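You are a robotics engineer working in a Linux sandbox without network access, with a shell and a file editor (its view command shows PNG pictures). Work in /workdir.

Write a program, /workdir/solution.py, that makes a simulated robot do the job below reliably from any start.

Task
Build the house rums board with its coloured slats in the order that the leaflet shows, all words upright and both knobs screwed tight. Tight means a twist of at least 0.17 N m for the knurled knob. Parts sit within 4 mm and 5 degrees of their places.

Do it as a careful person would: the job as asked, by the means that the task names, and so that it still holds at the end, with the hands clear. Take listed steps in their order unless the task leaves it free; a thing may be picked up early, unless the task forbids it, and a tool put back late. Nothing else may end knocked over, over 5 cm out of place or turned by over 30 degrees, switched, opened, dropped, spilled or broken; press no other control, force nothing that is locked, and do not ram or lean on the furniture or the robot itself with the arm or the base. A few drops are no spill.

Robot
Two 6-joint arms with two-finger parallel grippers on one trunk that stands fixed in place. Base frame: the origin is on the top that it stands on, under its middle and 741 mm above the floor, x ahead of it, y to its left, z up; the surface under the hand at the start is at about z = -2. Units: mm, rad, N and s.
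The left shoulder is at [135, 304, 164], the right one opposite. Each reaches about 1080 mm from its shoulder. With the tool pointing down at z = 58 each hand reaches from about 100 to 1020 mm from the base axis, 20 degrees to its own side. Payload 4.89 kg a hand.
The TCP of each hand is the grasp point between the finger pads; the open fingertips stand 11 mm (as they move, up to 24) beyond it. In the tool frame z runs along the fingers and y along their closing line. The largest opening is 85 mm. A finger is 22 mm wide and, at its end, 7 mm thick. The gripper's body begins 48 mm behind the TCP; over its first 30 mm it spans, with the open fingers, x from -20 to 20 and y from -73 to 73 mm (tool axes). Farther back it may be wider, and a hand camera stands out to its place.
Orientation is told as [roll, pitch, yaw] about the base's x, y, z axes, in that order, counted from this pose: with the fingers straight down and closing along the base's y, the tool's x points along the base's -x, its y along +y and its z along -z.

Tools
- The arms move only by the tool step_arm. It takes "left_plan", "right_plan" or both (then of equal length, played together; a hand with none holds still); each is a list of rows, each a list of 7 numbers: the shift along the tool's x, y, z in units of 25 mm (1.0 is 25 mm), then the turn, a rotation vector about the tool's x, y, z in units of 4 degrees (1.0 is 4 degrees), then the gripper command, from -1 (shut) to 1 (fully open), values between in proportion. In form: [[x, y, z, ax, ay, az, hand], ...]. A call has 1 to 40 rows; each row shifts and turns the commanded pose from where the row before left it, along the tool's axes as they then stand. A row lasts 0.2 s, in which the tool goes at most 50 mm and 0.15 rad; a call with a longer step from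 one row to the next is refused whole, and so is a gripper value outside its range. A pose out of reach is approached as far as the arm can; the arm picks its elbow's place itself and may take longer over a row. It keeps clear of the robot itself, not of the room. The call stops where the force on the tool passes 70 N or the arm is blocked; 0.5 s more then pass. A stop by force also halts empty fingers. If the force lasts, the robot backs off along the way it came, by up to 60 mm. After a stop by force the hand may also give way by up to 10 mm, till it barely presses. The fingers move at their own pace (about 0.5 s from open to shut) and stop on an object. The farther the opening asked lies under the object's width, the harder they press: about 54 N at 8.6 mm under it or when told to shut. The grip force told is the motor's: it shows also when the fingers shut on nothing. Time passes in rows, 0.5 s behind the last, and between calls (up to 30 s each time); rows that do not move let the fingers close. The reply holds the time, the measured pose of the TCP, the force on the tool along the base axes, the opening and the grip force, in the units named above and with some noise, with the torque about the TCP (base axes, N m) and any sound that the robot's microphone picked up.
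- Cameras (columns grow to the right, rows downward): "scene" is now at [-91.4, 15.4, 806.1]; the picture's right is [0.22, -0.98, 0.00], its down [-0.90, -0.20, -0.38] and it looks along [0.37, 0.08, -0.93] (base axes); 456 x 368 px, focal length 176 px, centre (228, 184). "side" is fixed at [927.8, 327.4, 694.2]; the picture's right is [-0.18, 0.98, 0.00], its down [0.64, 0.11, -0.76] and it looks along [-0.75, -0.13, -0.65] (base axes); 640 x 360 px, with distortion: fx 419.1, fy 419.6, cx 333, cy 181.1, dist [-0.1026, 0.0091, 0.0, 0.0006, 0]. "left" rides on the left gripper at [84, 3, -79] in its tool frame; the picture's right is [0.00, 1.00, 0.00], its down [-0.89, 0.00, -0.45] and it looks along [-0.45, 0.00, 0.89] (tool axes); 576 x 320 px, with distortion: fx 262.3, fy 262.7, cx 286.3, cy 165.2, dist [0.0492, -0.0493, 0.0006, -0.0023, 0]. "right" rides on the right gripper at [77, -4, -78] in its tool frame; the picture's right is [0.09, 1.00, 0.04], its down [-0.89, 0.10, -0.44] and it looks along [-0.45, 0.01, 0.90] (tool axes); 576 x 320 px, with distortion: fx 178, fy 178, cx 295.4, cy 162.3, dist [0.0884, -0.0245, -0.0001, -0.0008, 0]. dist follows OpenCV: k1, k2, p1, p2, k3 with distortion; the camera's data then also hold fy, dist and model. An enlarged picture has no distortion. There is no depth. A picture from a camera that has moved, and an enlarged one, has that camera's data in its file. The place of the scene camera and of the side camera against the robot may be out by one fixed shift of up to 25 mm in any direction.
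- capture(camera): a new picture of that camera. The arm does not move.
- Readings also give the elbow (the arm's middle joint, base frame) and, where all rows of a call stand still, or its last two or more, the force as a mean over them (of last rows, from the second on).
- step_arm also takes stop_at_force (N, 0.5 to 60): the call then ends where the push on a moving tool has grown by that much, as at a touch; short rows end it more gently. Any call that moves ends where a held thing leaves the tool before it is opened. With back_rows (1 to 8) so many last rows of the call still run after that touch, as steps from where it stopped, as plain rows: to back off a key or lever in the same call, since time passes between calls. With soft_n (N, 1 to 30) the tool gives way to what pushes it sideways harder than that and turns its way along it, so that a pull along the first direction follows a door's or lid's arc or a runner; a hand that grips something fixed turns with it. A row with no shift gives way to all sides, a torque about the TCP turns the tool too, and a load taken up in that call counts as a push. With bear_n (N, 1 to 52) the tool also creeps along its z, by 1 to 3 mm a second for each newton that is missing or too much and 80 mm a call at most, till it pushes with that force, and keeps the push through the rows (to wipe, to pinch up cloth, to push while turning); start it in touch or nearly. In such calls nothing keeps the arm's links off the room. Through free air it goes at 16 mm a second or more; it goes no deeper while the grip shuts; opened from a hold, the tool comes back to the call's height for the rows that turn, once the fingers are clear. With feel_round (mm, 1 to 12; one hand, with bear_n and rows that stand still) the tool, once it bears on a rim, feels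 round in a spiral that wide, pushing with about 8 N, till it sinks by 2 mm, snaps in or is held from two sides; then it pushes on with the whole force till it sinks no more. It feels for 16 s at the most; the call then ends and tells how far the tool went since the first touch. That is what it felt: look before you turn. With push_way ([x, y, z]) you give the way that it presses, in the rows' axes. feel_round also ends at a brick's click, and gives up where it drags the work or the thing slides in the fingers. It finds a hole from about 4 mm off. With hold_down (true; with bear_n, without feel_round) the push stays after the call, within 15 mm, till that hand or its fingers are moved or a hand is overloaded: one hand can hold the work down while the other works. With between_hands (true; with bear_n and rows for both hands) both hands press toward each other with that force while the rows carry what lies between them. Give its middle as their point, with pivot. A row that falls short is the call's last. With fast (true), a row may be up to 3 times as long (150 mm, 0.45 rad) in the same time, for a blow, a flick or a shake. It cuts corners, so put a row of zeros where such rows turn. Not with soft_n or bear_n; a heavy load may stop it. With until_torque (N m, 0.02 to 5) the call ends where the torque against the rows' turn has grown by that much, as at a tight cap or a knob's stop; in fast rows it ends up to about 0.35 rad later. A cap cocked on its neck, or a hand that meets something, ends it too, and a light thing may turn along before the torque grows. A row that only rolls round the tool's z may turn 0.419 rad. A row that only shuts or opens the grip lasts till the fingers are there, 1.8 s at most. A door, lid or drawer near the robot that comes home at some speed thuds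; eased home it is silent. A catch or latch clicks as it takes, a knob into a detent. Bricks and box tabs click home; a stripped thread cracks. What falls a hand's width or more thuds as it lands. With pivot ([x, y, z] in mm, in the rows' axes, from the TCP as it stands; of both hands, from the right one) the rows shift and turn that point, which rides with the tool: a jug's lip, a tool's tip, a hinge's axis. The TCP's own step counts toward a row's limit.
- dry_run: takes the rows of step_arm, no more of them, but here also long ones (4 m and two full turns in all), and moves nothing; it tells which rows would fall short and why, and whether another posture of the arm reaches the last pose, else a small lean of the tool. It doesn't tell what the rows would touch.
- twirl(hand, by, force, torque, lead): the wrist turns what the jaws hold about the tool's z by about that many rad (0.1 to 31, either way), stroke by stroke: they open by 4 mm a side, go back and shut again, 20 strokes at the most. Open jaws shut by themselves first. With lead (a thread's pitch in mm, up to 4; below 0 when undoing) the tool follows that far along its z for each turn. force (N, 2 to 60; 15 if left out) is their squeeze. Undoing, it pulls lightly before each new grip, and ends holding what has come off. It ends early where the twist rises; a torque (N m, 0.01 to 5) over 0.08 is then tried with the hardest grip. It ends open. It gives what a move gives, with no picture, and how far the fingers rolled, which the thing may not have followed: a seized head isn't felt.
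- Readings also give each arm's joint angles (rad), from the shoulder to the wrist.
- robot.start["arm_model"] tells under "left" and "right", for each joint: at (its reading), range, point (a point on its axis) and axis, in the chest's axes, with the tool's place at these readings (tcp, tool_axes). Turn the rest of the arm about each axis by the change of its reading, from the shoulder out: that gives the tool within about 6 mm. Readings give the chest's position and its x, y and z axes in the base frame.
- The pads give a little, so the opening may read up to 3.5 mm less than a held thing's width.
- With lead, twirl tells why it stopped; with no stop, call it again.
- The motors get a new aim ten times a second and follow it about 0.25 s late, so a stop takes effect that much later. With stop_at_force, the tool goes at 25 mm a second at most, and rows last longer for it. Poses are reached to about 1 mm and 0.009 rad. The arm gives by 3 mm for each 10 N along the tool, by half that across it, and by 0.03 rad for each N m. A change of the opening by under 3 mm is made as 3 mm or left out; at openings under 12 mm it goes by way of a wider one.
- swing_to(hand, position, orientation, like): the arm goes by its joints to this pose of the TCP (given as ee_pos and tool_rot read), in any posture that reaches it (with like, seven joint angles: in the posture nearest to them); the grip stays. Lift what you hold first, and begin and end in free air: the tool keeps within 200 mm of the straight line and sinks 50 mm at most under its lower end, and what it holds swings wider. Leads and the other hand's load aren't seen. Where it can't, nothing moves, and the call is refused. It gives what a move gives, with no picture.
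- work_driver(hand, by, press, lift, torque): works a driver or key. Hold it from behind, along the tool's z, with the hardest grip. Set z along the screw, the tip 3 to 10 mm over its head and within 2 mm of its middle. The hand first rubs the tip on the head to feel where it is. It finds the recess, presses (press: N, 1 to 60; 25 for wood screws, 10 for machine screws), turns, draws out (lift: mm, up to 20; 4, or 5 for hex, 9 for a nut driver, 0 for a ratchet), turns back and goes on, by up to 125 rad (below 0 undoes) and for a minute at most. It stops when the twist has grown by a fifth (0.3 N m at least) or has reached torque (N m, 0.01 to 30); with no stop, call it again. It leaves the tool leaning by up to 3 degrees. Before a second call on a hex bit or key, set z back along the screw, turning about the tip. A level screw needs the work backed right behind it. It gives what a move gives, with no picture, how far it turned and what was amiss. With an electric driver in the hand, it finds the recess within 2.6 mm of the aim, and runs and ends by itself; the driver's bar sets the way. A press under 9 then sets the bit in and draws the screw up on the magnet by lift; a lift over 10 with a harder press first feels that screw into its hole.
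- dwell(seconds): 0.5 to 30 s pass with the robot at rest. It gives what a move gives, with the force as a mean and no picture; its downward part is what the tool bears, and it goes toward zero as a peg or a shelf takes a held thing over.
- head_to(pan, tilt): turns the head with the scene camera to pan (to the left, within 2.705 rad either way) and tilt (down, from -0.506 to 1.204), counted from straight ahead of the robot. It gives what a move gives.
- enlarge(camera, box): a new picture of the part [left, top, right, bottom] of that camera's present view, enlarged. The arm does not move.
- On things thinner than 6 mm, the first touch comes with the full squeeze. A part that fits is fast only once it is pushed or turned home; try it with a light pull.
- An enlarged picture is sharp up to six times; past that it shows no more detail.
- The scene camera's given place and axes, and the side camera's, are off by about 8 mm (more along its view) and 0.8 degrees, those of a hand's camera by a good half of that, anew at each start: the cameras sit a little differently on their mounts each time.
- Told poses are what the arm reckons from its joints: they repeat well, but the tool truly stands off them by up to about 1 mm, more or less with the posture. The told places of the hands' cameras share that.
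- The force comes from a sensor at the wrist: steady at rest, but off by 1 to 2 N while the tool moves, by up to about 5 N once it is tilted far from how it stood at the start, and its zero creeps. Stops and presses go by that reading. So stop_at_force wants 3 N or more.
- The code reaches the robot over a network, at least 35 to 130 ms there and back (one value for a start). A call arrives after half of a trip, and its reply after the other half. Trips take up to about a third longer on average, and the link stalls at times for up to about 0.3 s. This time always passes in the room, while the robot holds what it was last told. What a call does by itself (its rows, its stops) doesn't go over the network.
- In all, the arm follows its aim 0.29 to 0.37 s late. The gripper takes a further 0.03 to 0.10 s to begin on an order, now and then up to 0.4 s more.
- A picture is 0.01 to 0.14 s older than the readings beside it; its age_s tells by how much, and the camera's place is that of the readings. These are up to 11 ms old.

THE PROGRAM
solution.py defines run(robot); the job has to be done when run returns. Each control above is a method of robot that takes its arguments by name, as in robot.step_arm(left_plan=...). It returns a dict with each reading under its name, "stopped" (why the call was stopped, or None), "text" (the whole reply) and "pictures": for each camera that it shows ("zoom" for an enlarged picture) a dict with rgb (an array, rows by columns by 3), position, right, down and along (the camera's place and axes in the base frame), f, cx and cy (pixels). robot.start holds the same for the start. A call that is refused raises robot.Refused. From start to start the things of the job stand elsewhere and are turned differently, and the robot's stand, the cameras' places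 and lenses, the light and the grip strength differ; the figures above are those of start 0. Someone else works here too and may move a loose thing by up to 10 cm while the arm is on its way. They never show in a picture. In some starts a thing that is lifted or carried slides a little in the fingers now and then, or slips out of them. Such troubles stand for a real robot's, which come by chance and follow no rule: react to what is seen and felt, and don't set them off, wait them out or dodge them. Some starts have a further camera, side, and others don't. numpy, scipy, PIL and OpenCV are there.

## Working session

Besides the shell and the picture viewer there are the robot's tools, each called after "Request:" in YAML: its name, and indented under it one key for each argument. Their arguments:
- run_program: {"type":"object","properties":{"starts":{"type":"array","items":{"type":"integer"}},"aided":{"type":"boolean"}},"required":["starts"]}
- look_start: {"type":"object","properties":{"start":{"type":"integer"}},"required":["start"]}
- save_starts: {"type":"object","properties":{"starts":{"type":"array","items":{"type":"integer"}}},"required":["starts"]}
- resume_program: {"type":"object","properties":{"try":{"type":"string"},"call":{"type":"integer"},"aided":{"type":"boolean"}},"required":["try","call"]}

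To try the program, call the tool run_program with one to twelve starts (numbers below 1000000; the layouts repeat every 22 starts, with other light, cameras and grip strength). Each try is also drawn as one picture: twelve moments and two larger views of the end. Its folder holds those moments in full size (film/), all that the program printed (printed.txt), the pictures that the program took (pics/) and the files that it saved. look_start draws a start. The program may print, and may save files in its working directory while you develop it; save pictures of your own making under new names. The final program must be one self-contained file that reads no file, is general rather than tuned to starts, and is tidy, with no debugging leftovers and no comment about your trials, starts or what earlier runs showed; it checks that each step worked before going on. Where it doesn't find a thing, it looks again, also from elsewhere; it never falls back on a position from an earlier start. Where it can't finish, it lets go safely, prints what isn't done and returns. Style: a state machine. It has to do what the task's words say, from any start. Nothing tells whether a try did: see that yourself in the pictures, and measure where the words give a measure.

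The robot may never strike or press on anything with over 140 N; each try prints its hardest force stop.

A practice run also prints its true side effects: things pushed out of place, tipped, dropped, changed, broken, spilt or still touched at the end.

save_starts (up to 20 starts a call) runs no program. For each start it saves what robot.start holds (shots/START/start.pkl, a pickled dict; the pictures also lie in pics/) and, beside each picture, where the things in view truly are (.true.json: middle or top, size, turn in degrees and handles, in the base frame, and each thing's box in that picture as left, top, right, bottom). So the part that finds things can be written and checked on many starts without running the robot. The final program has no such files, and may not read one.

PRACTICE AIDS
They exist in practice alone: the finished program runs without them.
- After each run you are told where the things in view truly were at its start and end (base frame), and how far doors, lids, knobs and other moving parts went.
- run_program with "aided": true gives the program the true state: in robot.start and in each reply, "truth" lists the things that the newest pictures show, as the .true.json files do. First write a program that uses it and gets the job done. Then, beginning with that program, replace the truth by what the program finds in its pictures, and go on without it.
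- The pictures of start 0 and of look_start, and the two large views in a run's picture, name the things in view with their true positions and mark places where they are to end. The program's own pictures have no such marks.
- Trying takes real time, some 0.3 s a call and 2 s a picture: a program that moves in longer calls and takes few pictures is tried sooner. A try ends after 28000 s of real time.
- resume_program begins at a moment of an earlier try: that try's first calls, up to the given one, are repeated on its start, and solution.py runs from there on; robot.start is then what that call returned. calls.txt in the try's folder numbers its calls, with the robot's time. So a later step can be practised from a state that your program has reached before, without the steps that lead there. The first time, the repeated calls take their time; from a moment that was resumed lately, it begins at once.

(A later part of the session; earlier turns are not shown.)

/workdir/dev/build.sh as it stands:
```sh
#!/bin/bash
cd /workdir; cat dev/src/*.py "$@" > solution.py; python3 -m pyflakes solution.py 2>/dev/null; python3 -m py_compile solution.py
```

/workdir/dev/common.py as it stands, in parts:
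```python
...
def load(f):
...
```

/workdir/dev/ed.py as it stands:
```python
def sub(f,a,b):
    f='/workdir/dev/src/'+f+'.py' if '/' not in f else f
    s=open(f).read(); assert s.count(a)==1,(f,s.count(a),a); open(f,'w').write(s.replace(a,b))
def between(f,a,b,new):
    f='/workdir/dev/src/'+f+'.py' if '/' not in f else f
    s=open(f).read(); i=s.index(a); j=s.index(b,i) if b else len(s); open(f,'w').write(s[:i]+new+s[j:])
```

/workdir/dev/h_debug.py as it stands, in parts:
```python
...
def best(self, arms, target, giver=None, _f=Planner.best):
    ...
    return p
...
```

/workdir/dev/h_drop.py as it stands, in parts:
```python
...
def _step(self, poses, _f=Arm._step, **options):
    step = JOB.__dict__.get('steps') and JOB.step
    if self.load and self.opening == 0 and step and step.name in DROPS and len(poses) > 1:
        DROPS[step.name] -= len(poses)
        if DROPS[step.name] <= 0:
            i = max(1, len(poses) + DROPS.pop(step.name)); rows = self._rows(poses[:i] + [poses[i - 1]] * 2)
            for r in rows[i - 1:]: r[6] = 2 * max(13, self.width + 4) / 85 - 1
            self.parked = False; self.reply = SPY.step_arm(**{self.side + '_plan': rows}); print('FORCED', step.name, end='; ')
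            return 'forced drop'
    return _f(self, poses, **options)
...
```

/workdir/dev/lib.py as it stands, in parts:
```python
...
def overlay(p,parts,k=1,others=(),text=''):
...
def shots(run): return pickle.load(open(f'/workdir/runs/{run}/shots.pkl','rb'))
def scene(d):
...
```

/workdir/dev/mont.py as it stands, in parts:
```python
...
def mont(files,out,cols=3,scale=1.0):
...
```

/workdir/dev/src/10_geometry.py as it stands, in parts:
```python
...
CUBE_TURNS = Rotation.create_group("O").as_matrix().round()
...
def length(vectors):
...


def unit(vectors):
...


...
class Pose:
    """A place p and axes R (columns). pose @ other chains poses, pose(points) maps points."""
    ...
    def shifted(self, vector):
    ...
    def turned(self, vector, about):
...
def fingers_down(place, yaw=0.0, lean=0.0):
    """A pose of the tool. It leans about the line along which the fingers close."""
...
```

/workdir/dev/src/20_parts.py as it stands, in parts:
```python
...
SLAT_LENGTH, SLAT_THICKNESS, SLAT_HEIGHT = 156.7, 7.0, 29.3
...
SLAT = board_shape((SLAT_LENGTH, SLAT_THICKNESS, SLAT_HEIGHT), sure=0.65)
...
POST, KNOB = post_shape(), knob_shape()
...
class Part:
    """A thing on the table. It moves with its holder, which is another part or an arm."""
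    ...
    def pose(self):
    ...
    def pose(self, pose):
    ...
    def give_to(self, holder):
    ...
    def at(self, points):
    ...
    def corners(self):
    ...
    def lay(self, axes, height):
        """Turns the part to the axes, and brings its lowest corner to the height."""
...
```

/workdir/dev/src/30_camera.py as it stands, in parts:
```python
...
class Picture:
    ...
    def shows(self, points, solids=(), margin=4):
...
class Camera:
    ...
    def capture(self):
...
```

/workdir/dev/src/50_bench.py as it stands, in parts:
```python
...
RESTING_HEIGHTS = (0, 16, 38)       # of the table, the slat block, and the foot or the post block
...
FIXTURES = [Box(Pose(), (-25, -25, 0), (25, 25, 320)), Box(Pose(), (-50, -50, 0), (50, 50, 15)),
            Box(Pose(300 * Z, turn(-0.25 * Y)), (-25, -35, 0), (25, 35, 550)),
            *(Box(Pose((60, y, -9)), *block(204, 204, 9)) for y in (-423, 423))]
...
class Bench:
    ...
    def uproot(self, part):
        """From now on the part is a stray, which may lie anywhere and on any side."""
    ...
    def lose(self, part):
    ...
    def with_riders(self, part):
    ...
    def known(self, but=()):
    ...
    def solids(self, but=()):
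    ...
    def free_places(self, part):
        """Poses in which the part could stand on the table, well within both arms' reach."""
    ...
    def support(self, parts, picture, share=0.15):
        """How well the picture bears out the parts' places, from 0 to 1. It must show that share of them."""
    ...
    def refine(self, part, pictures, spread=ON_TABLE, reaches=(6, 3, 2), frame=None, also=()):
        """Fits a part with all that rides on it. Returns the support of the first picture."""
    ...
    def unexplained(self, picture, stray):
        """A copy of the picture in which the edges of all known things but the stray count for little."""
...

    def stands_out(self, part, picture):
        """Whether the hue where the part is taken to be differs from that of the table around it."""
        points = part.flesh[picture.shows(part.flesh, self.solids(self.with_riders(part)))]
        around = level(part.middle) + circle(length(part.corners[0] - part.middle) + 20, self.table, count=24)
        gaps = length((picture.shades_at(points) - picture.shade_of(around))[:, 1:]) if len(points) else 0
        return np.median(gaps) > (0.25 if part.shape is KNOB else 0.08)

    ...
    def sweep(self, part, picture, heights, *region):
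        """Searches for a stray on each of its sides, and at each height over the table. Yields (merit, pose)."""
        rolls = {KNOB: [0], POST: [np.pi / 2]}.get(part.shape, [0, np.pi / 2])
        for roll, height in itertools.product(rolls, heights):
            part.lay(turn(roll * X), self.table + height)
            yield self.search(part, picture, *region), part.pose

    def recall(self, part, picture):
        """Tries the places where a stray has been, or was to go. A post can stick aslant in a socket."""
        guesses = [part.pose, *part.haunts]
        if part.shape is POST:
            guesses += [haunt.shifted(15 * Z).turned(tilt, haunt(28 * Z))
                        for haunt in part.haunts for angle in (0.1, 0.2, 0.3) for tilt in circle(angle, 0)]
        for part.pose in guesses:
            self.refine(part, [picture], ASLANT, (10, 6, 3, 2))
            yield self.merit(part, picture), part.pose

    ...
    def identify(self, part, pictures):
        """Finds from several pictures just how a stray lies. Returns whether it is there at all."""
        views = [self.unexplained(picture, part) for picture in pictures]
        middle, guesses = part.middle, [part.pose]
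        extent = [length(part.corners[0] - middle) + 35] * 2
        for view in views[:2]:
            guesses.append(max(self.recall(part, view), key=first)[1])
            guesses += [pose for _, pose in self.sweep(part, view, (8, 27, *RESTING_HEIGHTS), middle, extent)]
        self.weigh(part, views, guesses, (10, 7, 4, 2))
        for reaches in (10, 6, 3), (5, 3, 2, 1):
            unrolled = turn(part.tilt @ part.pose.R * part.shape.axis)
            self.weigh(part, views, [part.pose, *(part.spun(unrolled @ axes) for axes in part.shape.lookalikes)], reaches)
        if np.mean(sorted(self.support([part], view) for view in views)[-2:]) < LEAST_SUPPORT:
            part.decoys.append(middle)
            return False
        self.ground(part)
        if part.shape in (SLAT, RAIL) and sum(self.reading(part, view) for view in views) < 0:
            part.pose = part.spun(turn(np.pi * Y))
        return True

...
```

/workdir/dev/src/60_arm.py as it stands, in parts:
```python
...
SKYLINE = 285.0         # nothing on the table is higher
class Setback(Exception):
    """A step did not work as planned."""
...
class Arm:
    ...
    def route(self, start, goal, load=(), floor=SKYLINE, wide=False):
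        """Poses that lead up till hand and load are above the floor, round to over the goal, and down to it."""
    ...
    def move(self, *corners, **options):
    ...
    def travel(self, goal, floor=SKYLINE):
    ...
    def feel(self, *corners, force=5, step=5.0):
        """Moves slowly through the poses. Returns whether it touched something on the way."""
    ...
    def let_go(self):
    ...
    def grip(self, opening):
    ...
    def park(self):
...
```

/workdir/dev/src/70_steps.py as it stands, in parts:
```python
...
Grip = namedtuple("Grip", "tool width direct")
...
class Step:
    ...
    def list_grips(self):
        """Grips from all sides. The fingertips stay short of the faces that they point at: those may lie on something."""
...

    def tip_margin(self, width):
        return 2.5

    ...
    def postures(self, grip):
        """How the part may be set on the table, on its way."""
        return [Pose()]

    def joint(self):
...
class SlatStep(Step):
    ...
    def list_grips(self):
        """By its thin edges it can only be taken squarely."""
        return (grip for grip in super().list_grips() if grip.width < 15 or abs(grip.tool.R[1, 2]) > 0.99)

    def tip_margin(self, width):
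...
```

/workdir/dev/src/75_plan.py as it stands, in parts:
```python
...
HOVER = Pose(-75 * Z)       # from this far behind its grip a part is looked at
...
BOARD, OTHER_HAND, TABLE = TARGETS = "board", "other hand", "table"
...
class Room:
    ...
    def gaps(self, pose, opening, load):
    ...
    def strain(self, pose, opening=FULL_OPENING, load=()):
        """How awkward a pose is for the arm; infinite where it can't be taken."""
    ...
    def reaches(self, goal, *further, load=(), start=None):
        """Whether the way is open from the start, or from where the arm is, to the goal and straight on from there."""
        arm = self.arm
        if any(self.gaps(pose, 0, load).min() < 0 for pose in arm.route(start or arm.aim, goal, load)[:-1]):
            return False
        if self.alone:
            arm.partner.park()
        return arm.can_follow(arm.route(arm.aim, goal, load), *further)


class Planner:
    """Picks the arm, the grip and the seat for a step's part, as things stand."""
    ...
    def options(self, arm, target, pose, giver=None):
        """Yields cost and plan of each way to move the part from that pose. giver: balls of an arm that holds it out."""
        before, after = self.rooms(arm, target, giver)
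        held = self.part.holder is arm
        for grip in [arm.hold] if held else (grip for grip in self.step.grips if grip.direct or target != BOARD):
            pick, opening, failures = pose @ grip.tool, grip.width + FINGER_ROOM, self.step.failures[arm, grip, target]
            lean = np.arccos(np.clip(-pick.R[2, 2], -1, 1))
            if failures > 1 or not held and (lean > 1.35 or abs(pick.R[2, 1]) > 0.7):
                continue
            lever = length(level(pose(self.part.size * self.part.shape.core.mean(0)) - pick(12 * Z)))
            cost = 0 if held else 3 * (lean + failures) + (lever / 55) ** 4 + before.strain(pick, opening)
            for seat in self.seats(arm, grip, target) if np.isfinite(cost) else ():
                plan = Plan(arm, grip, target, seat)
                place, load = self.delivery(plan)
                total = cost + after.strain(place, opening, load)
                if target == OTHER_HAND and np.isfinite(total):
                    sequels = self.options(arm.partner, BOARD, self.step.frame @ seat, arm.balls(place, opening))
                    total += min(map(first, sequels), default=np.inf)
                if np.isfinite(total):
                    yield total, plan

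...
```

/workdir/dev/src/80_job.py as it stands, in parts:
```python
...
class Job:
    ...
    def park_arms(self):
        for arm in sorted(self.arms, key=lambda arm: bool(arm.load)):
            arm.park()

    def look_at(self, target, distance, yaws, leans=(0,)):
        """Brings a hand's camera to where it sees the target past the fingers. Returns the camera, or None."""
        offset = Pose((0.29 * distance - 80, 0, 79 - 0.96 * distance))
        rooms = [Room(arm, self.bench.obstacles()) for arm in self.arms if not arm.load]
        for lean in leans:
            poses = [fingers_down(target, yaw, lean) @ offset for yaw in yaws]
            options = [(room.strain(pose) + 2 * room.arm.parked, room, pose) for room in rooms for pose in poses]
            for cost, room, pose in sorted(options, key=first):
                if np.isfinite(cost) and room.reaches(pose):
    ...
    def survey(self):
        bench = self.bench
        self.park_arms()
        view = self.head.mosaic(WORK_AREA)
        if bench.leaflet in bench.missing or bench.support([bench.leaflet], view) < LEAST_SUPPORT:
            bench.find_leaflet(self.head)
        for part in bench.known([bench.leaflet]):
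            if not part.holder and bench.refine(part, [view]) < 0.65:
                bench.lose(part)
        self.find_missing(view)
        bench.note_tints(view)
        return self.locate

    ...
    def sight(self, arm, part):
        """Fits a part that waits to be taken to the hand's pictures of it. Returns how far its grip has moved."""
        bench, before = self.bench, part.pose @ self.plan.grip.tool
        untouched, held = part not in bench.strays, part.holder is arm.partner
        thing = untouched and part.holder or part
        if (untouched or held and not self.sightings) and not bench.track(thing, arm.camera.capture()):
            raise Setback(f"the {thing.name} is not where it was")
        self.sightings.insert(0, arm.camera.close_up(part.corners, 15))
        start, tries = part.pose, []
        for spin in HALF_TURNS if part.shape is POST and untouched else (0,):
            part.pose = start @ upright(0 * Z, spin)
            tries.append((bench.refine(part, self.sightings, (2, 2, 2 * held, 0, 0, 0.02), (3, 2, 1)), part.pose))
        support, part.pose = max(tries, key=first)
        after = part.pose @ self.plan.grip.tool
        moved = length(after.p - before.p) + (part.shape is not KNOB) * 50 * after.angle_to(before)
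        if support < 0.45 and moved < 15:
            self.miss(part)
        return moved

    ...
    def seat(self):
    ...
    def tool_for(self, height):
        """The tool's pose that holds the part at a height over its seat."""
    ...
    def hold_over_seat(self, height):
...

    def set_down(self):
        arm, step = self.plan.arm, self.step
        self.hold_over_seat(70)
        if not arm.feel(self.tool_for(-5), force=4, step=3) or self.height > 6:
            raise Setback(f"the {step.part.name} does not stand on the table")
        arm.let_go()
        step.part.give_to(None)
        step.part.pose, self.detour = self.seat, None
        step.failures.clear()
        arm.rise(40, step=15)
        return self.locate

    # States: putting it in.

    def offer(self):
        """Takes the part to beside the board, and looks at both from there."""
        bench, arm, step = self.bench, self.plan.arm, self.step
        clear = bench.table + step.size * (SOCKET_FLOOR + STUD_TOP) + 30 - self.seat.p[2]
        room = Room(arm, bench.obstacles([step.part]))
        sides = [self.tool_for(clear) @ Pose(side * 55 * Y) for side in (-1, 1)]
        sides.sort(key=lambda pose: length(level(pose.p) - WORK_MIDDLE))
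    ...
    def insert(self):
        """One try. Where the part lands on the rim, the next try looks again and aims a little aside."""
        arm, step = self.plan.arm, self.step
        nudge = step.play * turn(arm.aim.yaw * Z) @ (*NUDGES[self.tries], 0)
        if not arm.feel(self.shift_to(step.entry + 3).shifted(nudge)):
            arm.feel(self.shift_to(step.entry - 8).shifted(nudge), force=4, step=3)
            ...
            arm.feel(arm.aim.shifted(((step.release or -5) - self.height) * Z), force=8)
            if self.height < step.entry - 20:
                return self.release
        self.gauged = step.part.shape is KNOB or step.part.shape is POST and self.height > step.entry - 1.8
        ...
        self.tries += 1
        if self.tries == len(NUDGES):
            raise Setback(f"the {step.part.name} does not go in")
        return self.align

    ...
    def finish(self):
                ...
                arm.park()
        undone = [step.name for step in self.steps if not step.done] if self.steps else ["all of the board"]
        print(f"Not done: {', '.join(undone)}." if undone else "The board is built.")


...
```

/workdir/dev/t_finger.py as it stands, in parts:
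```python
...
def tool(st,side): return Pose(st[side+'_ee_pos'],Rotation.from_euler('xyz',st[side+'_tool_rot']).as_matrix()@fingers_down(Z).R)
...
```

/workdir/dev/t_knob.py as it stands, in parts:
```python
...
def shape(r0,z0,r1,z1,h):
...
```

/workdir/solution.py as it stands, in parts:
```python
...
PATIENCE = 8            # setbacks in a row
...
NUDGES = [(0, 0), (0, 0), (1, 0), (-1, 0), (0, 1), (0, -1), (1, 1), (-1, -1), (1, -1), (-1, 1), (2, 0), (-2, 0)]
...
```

View /workdir/dev/m.png

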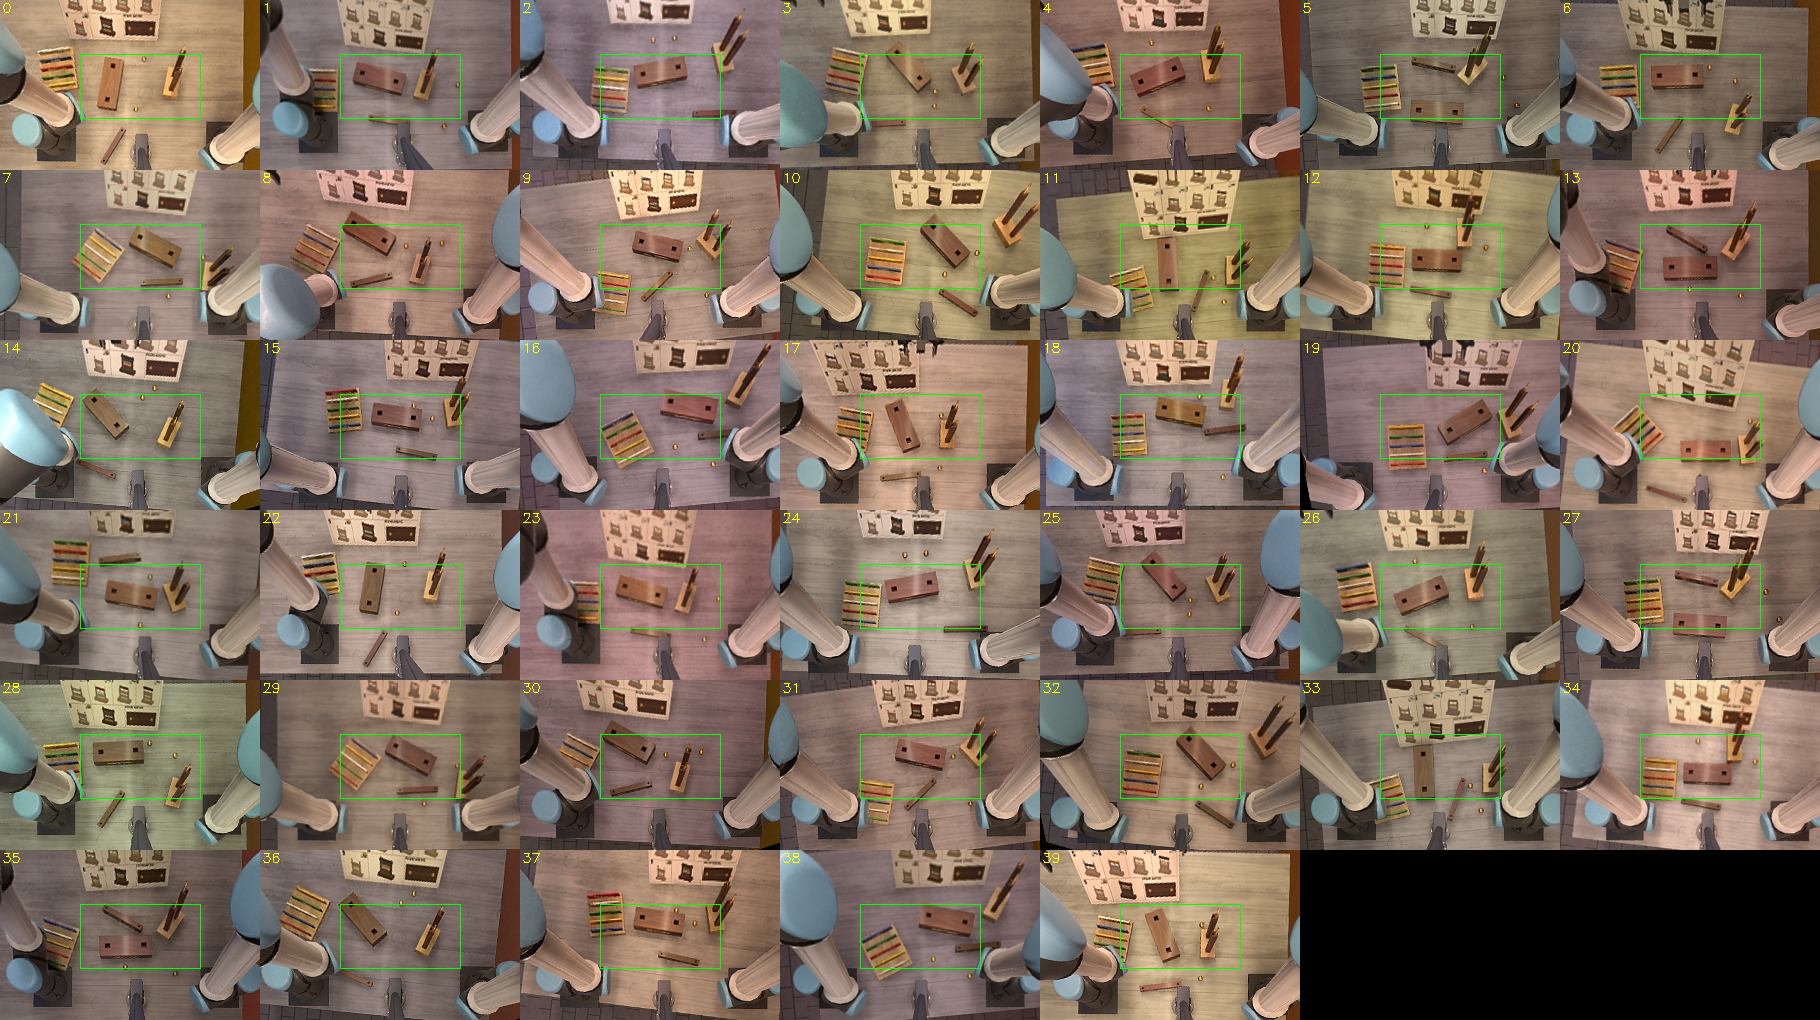

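```bash
cd /workdir/dev && python3 - <<'E'
from ed import *
# way home
sub('75_plan','''        """Whether the way is open from the start, or from where the arm is, to the goal and straight on from there."""
        arm = self.arm
        if any(self.gaps(pose, 0, load).min() < 0 for pose in arm.route(start or arm.aim, goal, load)[:-1]):
            return False
''','''        """Whether the way is open from the start, or from where the arm is, to the goal, straight on, and home."""
        arm = self.arm
        way = arm.route(start or arm.aim, goal, load)[:-1] + (arm.route(goal, arm.rest, load) if self.alone else [])
        if any(self.gaps(pose, 0, load).min() < 0 for pose in way):
            return False
''')
# hidden parts
sub('50_bench','''    def stands_out(self, part, picture):''','''    def in_sight(self, part, picture):
        return picture.shows(part.flesh, FIXTURES + self.solids(self.with_riders(part))).mean() > 0.5

    def stands_out(self, part, picture):''')
sub('80_job',"if not part.holder and bench.refine(part, [view]) < 0.65:","if not part.holder and bench.in_sight(part, view) and bench.refine(part, [view]) < 0.65:")
sub('80_job','''arm.camera.capture()):
            raise Setback(f"the {thing.name} is not''','''arm.camera.capture()):
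            if untouched:
                bench.lose(thing)
            raise Setback(f"the {thing.name} is not''')
# shallow grips
between('70_steps','''        """By its thin edges it can''','    def tip_margin(self, width):\n        return self.HEM','''        """By its thin edges it can only be taken squarely. A short grip passes over a slat that lies beside it."""
        grips = [grip for grip in super().list_grips() if grip.width < 15 or abs(grip.tool.R[1, 2]) > 0.99]
        return grips + [Grip(grip.tool.shifted(SLAT_THICKNESS * Z), grip.width, False) for grip in grips if grip.direct]

''')
# postures
sub('70_steps','''        """How the part may be set on the table, on its way."""
        return [Pose()]
''','''        """How the part may be set on the table, on its way: upright, or on the long side that the fingers point at."""
        twin = Part("twin", self.part.shape, self.part.size)
        sides = [axes for axes in CUBE_TURNS if not axes[2] @ twin.shape.axis]
        twin.lay(min(sides, key=lambda axes: axes[2] @ grip.tool.R[:, 2]), 0)
        return [Pose(), twin.pose]
''')
sub('75_plan',"total = cost + after.strain(place, opening, load)\n","total = cost + after.strain(place, opening, load) + 20 * (seat.R[2, 2] < 0.9)\n")
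sub('75_plan',"if failures > 1 or","if failures > 2 or")
# set down
between('80_job','    def set_down(self):','    # States: putting it in.','''    def lower(self, arm):
        """Brings what the arm holds down onto the table, or onto what is in the way."""
        arm.feel(arm.aim.shifted((self.bench.table - 12 - arm.load.corners[:, 2].min()) * Z), force=4, step=3)

    def set_down(self):
        arm, step = self.plan.arm, self.step
        self.hold_over_seat(70)
        self.lower(arm)
        if self.height > 12:
            raise Setback(f"the {step.part.name} does not stand on the table")
        arm.let_go()
        step.part.give_to(None)
        step.part.pose, self.detour = self.seat, None
        step.failures.clear()
        arm.move(arm.aim @ HOVER, step=15)
        self.setbacks += 1
        return self.locate if self.setbacks <= PATIENCE else self.finish

''')
between('80_job','''        for arm in sorted(self.arms, key=lambda arm: bool(arm.load)):
            with suppress''','        undone = [','''        for arm in sorted(self.arms, key=lambda arm: bool(arm.load)):
            with suppress(Setback, self.robot.Refused):
                if arm.load:
                    self.step.failures.clear()
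                    self.plan = Planner(self.step).best([arm], TABLE)
                    spot = self.bench.free_places(arm.load)[0].p
                    arm.travel(self.tool_for(70) if self.plan else fingers_down(spot + SKYLINE * Z))
                    self.lower(arm)
                arm.let_go()
                arm.park()
''')
# insertion
sub('80_job',"            if self.height < step.entry - 20:\n","            if self.height < min(step.entry - 20, step.release + 25):\n")
sub('80_job','''        if self.tries == len(NUDGES):
''','''        if self.tries == len(NUDGES):
            step.failures[self.plan[:3]] += 2       # it needs a fresh grip
''')
# finder
sub('50_bench','''was to go. A post can stick aslant in a socket."""
        guesses = [part.pose, *part.haunts]
''','''was to go. A slat can stick in the grooves, a post in a socket."""
        guesses = [part.pose, *part.haunts]
        if part.shape is SLAT:
            guesses += [part.haunts[-1].shifted(height * Z) for height in range(15, 150, 15)]
''')
sub('50_bench','''            guesses += [pose for _, pose in self.sweep(part, view, (8, 27, *RESTING_HEIGHTS), middle, extent)]
''','''            tries = list(self.sweep(part, view, (8, 27, *RESTING_HEIGHTS), middle, extent))
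            part.pose = max(tries, key=first)[1]
            unseen = unit(np.cross(part.pose.R @ part.shape.axis, view.pose.p - part.middle))       # tilts about this
            guesses += [pose for _, pose in tries]
            guesses += [part.pose.turned(tilt * unseen, part.middle) for tilt in (-0.4, -0.2, 0.2, 0.4)]
''')
E
cat t_fall.py | head -30; grep -n "examine post 1\|find post\|DROP\|identify" ../runs/030_start5/log.txt | head -8 | sed 's/  */ /g' | cut -c1-200
```

```text
from lib import *
from multiprocessing import Pool
cv2.setNumThreads(1)
C=pickle.load(open('fallen.pkl','rb'))
def setup(c):
    S=shots(c['run']); P0,B0=scene([d for d in S if d['state']=='read'][-1]); M0=scene([d for d in S if d['state']=='survey' and len(d['png'])>300000][0])[0]
    P,B=scene(c['mosaic']); key=c['state'].split()[-1]
    last=[d for d in S if d['n']<c['mosaic']['n'] and d['state'].startswith('grasp')][-1]
    i=[k for k,(a,b) in enumerate(zip(last['parts'],c['mosaic']['parts'])) if b[3] and not a[3]][0]
    part=B.parts[i]; q=B0.parts[i]; B0.note_tints(M0); B.tints={a:B0.tints[b] for a,b in zip(B.slats,B0.slats)}; part.haunts=[Pose(*last["parts"][i][:2])]; B.strays.add(part)
    z=scene(c['views'][0])[0]; ts=[t for t in c['mosaic']['truth']+c['views'][0]['truth'] if t['name'][:4]==key]
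    t=min(ts,key=lambda t:length(z.project(np.array(t['centre']))-z.size/2))
    return P,B,part,t,ts
def centre(p): return p.at((p.shape.low+p.shape.high)/2)
def one(k):
    c=C[k]; P,B,part,t,ts=setup(c); t0=time.process_time(); was=part.middle
    f=B.find(part,P); e=min((centre(part)-u['centre'] for u in ts),key=length)
    return k,f,part.pose.p,part.pose.R,'%d %s %s tilt %d found %d merit %.2f hue %.2f err %s up %s t %.0f'%(k,c['run'][4:],c['state'][7:],t['tilt'],f,B.merit(part,P),B.hue_gap(part,P,part.shade),e.round(),part.up,time.process_time()-t0),length(e[:2])
if __name__=='__main__':
    R=Pool(12).map(one,range(len(C)),1); pickle.dump(R,open('fall1.pkl','wb'))
    for r in R:
        if not r[1] or r[5]>15: print(r[4])
    print(sum(r[1] and r[5]<=15 for r in R),len(R))
11: find post block 1.00 moved [ 385. -154.7 0. ] [ 0. 0. 48.7] 
61: find post block 1.00 moved [ 0.2 15.3 -3.6] [0. 0. 0.6] 
99:DROP post from [305. -71. 379.] [([346.0, -120.0, 118.0], 49.0, 0), ([310.0, -73.0, 110.0], -178.0, 1)]
110: find post 1.00 moved [ 25.7 9.7 -254.3] [ 79.4 -63.5 -60.5] ERR [ 41.2 -92.4 27.8] yaw 34.4 tilt est 95.1 true 0 groo
112:== examine post 1 call 85 t 129
115: identify post 1.00 moved [-49. -6.8 46.6] [-3.3 76. -3.2] ERR [-25.7 -90.7 49.8] yaw -22.6 tilt est 92.6 true 0 groo
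146:== examine post 1 call 110 t 205
149: identify post 1.00 moved [-16.7 8.5 44.5] [ 6.2 -97.5 11.4] ERR [ 26. -90.8 99.7] yaw 12.3 tilt est 101.0 true 0 groo
```

```bash
cd /workdir; sed -n 112,200p runs/030_start5/log.txt | grep "^!!\|plan .* at\|== \(grasp\|set_down\|make\|exam\)\|identify\|stopped" | sed "s/step_arm //; s/, /,/g; s/  */ /g" | cut -c1-170; cd dev; cat > t_ex.py <<'E'
# t_ex.py run:n ...  re-identify at an examine state that starts at call n
from lib import *
ims=[]
for a in sys.argv[1:]:
    run,n=a.split(':'); S=shots(run); ds=list(itertools.takewhile(lambda d:d['state'].startswith('examine'),[d for d in S if d['n']>int(n)]))
    V=[scene(d)[0] for d in ds]; B=scene(ds[0])[1]; nxt=[d for d in S if d['n']>ds[-1]['n']][0]
    i=int(np.argmax([length(x[0]-y[0])+abs(x[1]-y[1]).sum() for x,y in zip(ds[0]['parts'],nxt['parts'])])); part=B.parts[i]; B.uproot(part)
    t0=time.time(); ok=B.identify(part,V); print(a,part.name,ok,part.middle,np.degrees(part.tilt),[round(B.support([part],v),2) for v in V],'%.0fs'%(time.time()-t0))
    ims+=[overlay(v,[part],1,B.known(),a) for v in V]
mont(ims,'/workdir/dev/m.png',3,1)
E
python3 t_ex.py 030_start5:85 030_start5:110 030_start6:208
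```

```text
== examine post 1 call 85 t 129
 identify post 1.00 moved [-49. -6.8 46.6] [-3.3 76. -3.2] ERR [-25.7 -90.7 49.8] yaw -22.6 tilt est 92.6 true 0 groo
== make_room post 1 call 92 t 150
 plan table cpu 0.9 right at [61.8 0. 27.1] x [-1. 0. 0.] z [ 0. 0. -1.] seat [ 460. -300. -3.6] polar [ -0.2 381.4 104.5 0. 0. -1.4]
== grasp rail call 98 t 179
== set_down rail call 103 t 188
 #108 r {'stop_at_force': 4} [459.8,-361.5,27.1] [0.0,-0.026,-1.567] [-0.3,0.3,-0.8] [-0.09,-0.03,0.01] 26.3 stopped in row 24 (right hand): the force on the tool changed
== examine post 1 call 110 t 205
 identify post 1.00 moved [-16.7 8.5 44.5] [ 6.2 -97.5 11.4] ERR [ 26. -90.8 99.7] yaw 12.3 tilt est 101.0 true 0 groo
== make_room post 1 call 117 t 218
 plan table cpu 3.1 right at [ 7.5 0. 182.6] x [-1. 0. 0.3] z [-0.3 0. -1. ] seat [400. 60. -3.6] polar [ 0.6 564.9 251.7 0. 0.3 -1.4]
== grasp post 2 call 122 t 238
== set_down post 2 call 127 t 247
 #132 r {'stop_at_force': 4} [408.4,52.8,178.3] [-0.005,0.276,-0.787] [0.3,1.3,-0.6] [-0.15,0.07,0.07] 21.8 stopped in row 25 (right hand): the force on the tool changed 
== examine post 1 call 134 t 263
 identify post 1.00 moved [126.2 10.6 164.8] [-17. -61.3 15.7] ERR [ 217.1 -148.8 71.9] yaw -3.1 tilt est 88.9 true 0 groo
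== make_room post 1 call 141 t 275
!! Setback('no arm can take the post to its place')
030_start5:85 post False [ 269.58 -149.4    34.84] [-18.59   8.99   0.  ] [np.float64(0.7), np.float64(0.22), np.float64(0.23)] 9s
030_start5:110 post True [ 426.44 -134.61   13.12] [ 2.23  4.3  -0.  ] [np.float64(0.98), np.float64(0.31), np.float64(0.18)] 9s
030_start6:208 slat True [279.29 255.42  13.32] [-0.  0.  0.] [np.float64(0.68), np.float64(0.52), np.float64(0.63)] 8s
```

View /workdir/dev/m.png

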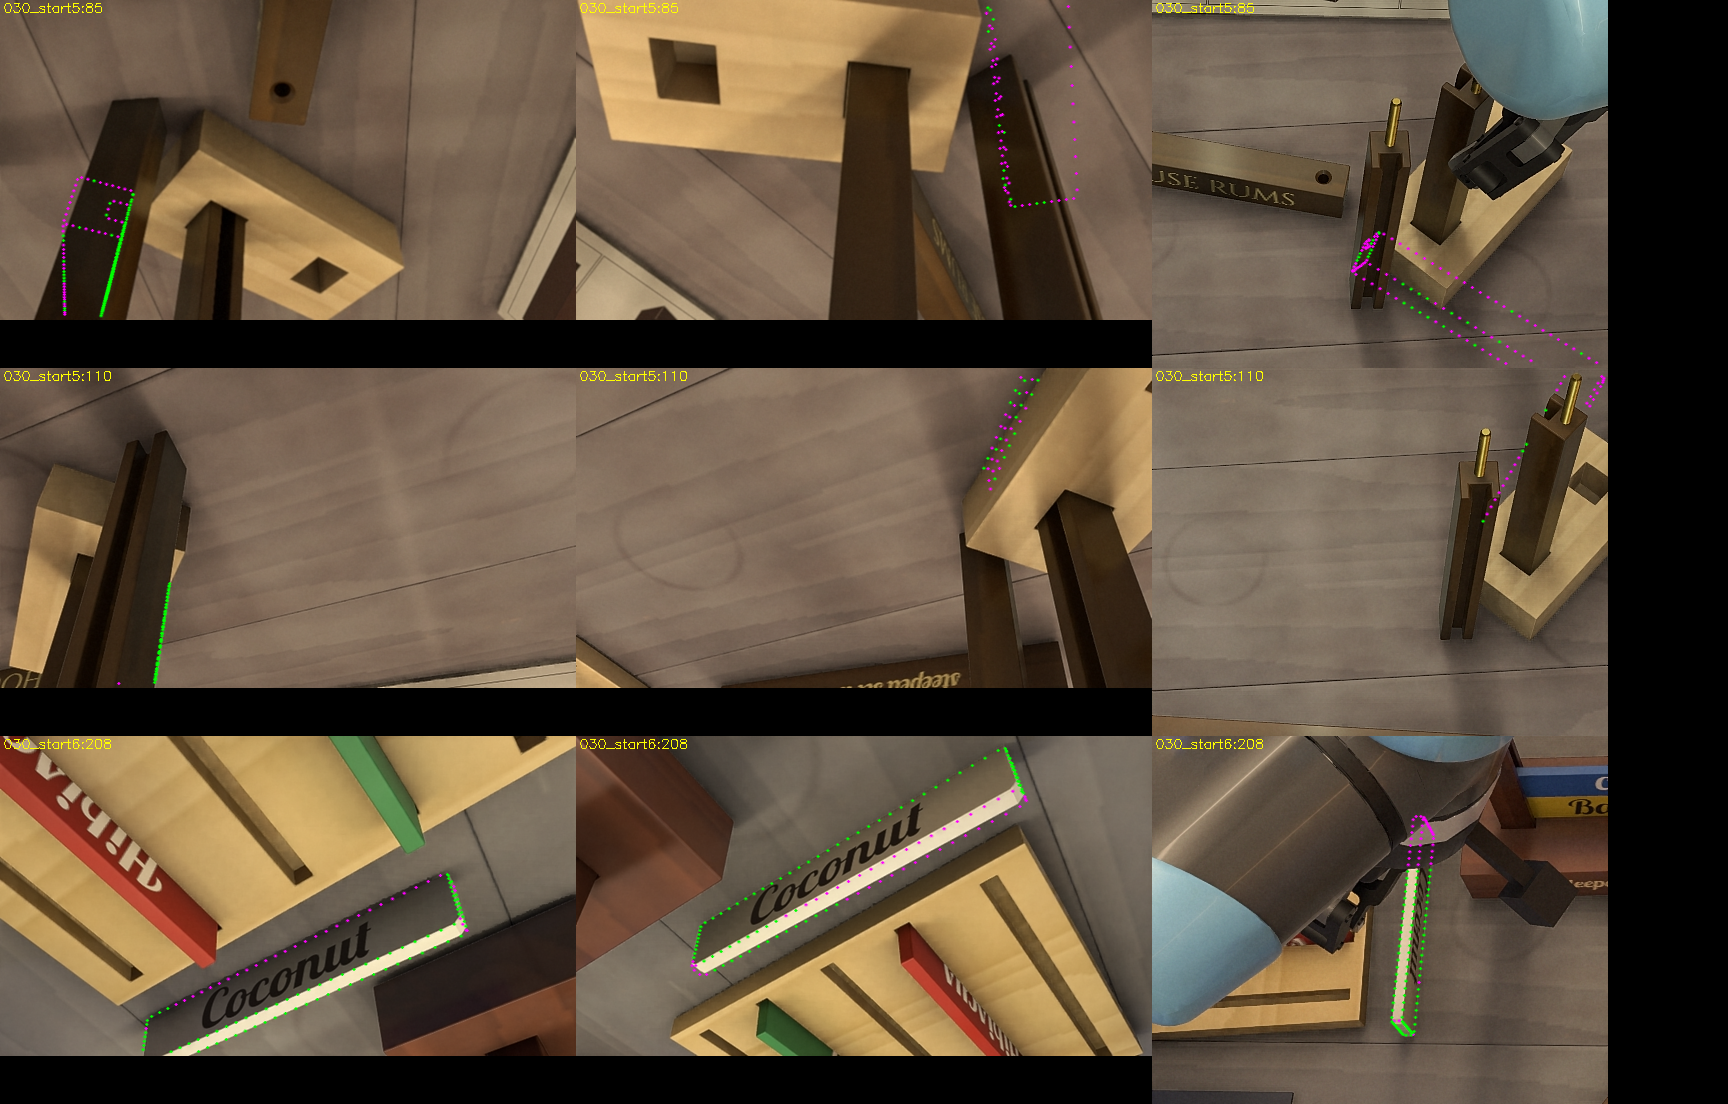

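```bash
cd /workdir/dev && python3 - <<'E'
from ed import *
sub('50_bench','''        rolls = {KNOB: [0], POST: [np.pi / 2]}.get(part.shape, [0, np.pi / 2])
        for roll, height in itertools.product(rolls, heights):''','''        for roll, height in itertools.product([0] if part.shape is KNOB else [0, np.pi / 2], heights):''')
sub('50_bench',"sorted(self.support([part], view) for view in views)","sorted(self.support([part], view, 0.45) for view in views)")
E
cat > /tmp/a.py <<'E'
import sys; sys.path.insert(0,'/workdir/dev')
from lib import *
for n in (85,148):
    S=shots('030_start5'); d=[d for d in S if d['n']<=n and d['state'].startswith('survey') and len(d['png'])>300000][-1]; P,B=scene(d); part=B.posts[0]; B.uproot(part); B.missing.add(part)
    V=B.unexplained(P,part); print([(round(m,2),p.p.round()) for m,p in B.sweep(part,V,RESTING_HEIGHTS)])
E
python3 /tmp/a.py; (time python3 t_id.py) > id.out 2>&1 &
```

```text
[(np.float64(0.62), array([309., -77.,  -0.])), (np.float64(0.62), array([291., -74.,  14.])), (np.float64(0.62), array([282., -72.,  35.])), (np.float64(0.43), array([271., -74.,   5.])), (np.float64(0.5), array([277., -74.,  30.])), (np.float64(0.46), array([272., -73.,  43.]))]
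[(np.float64(0.43), array([-99.,  38.,  -3.])), (np.float64(0.38), array([210., -57.,  13.])), (np.float64(0.28), array([199., -47.,  34.])), (np.float64(0.43), array([287., -76.,  11.])), (np.float64(0.4), array([277., -74.,  29.])), (np.float64(0.42), array([272., -73.,  44.]))]
```

```bash
cd /workdir; bash dev/build.sh dev/h_debug.py; sleep 570; cat dev/id.out
```

```text
BAD 18 knur 180/11 found 0 m 0.00 decoys 1 d 134 id 0 e [ 87. -110.3  -2.9] 2+0s
BAD 22 hibi 85/91 found 1 m 0.73 decoys 0 d 1 id 1 e [ 0.4 -0.3 0.2] 8+7s
BAD 36 bana 94/88 found 1 m 0.82 decoys 0 d 1 id 1 e [ 0.5 0.3 -0.4] 7+7s
BAD 40 knur 180/3 found 0 m 0.00 decoys 1 d 712 id 0 e [-415.1 640.6  20.1] 2+0s
BAD 47 groo 104/103 found 1 m 0.65 decoys 0 d 1 id 1 e [ 0.7 -0.5 -4.1] 8+10s
BAD 48 groo 102/102 found 1 m 0.50 decoys 0 d 40 id 1 e [-1.2 0.3 3.1] 7+10s
BAD 49 hibi 90/83 found 1 m 0.70 decoys 0 d 3 id 1 e [-0.3 0.5 0.3] 7+7s
BAD 73 coco 4/151 found 1 m 0.63 decoys 0 d 3 id 1 e [ 84.4 -17.6 -6.5] 7+3s
BAD 77 knur 90/51 found 1 m 0.52 decoys 0 d 5 id 1 e [0.4 1.2 5. ] 1+5s
70 79

real	8m37.884s
user	16m33.779s
sys	0m2.895s
```

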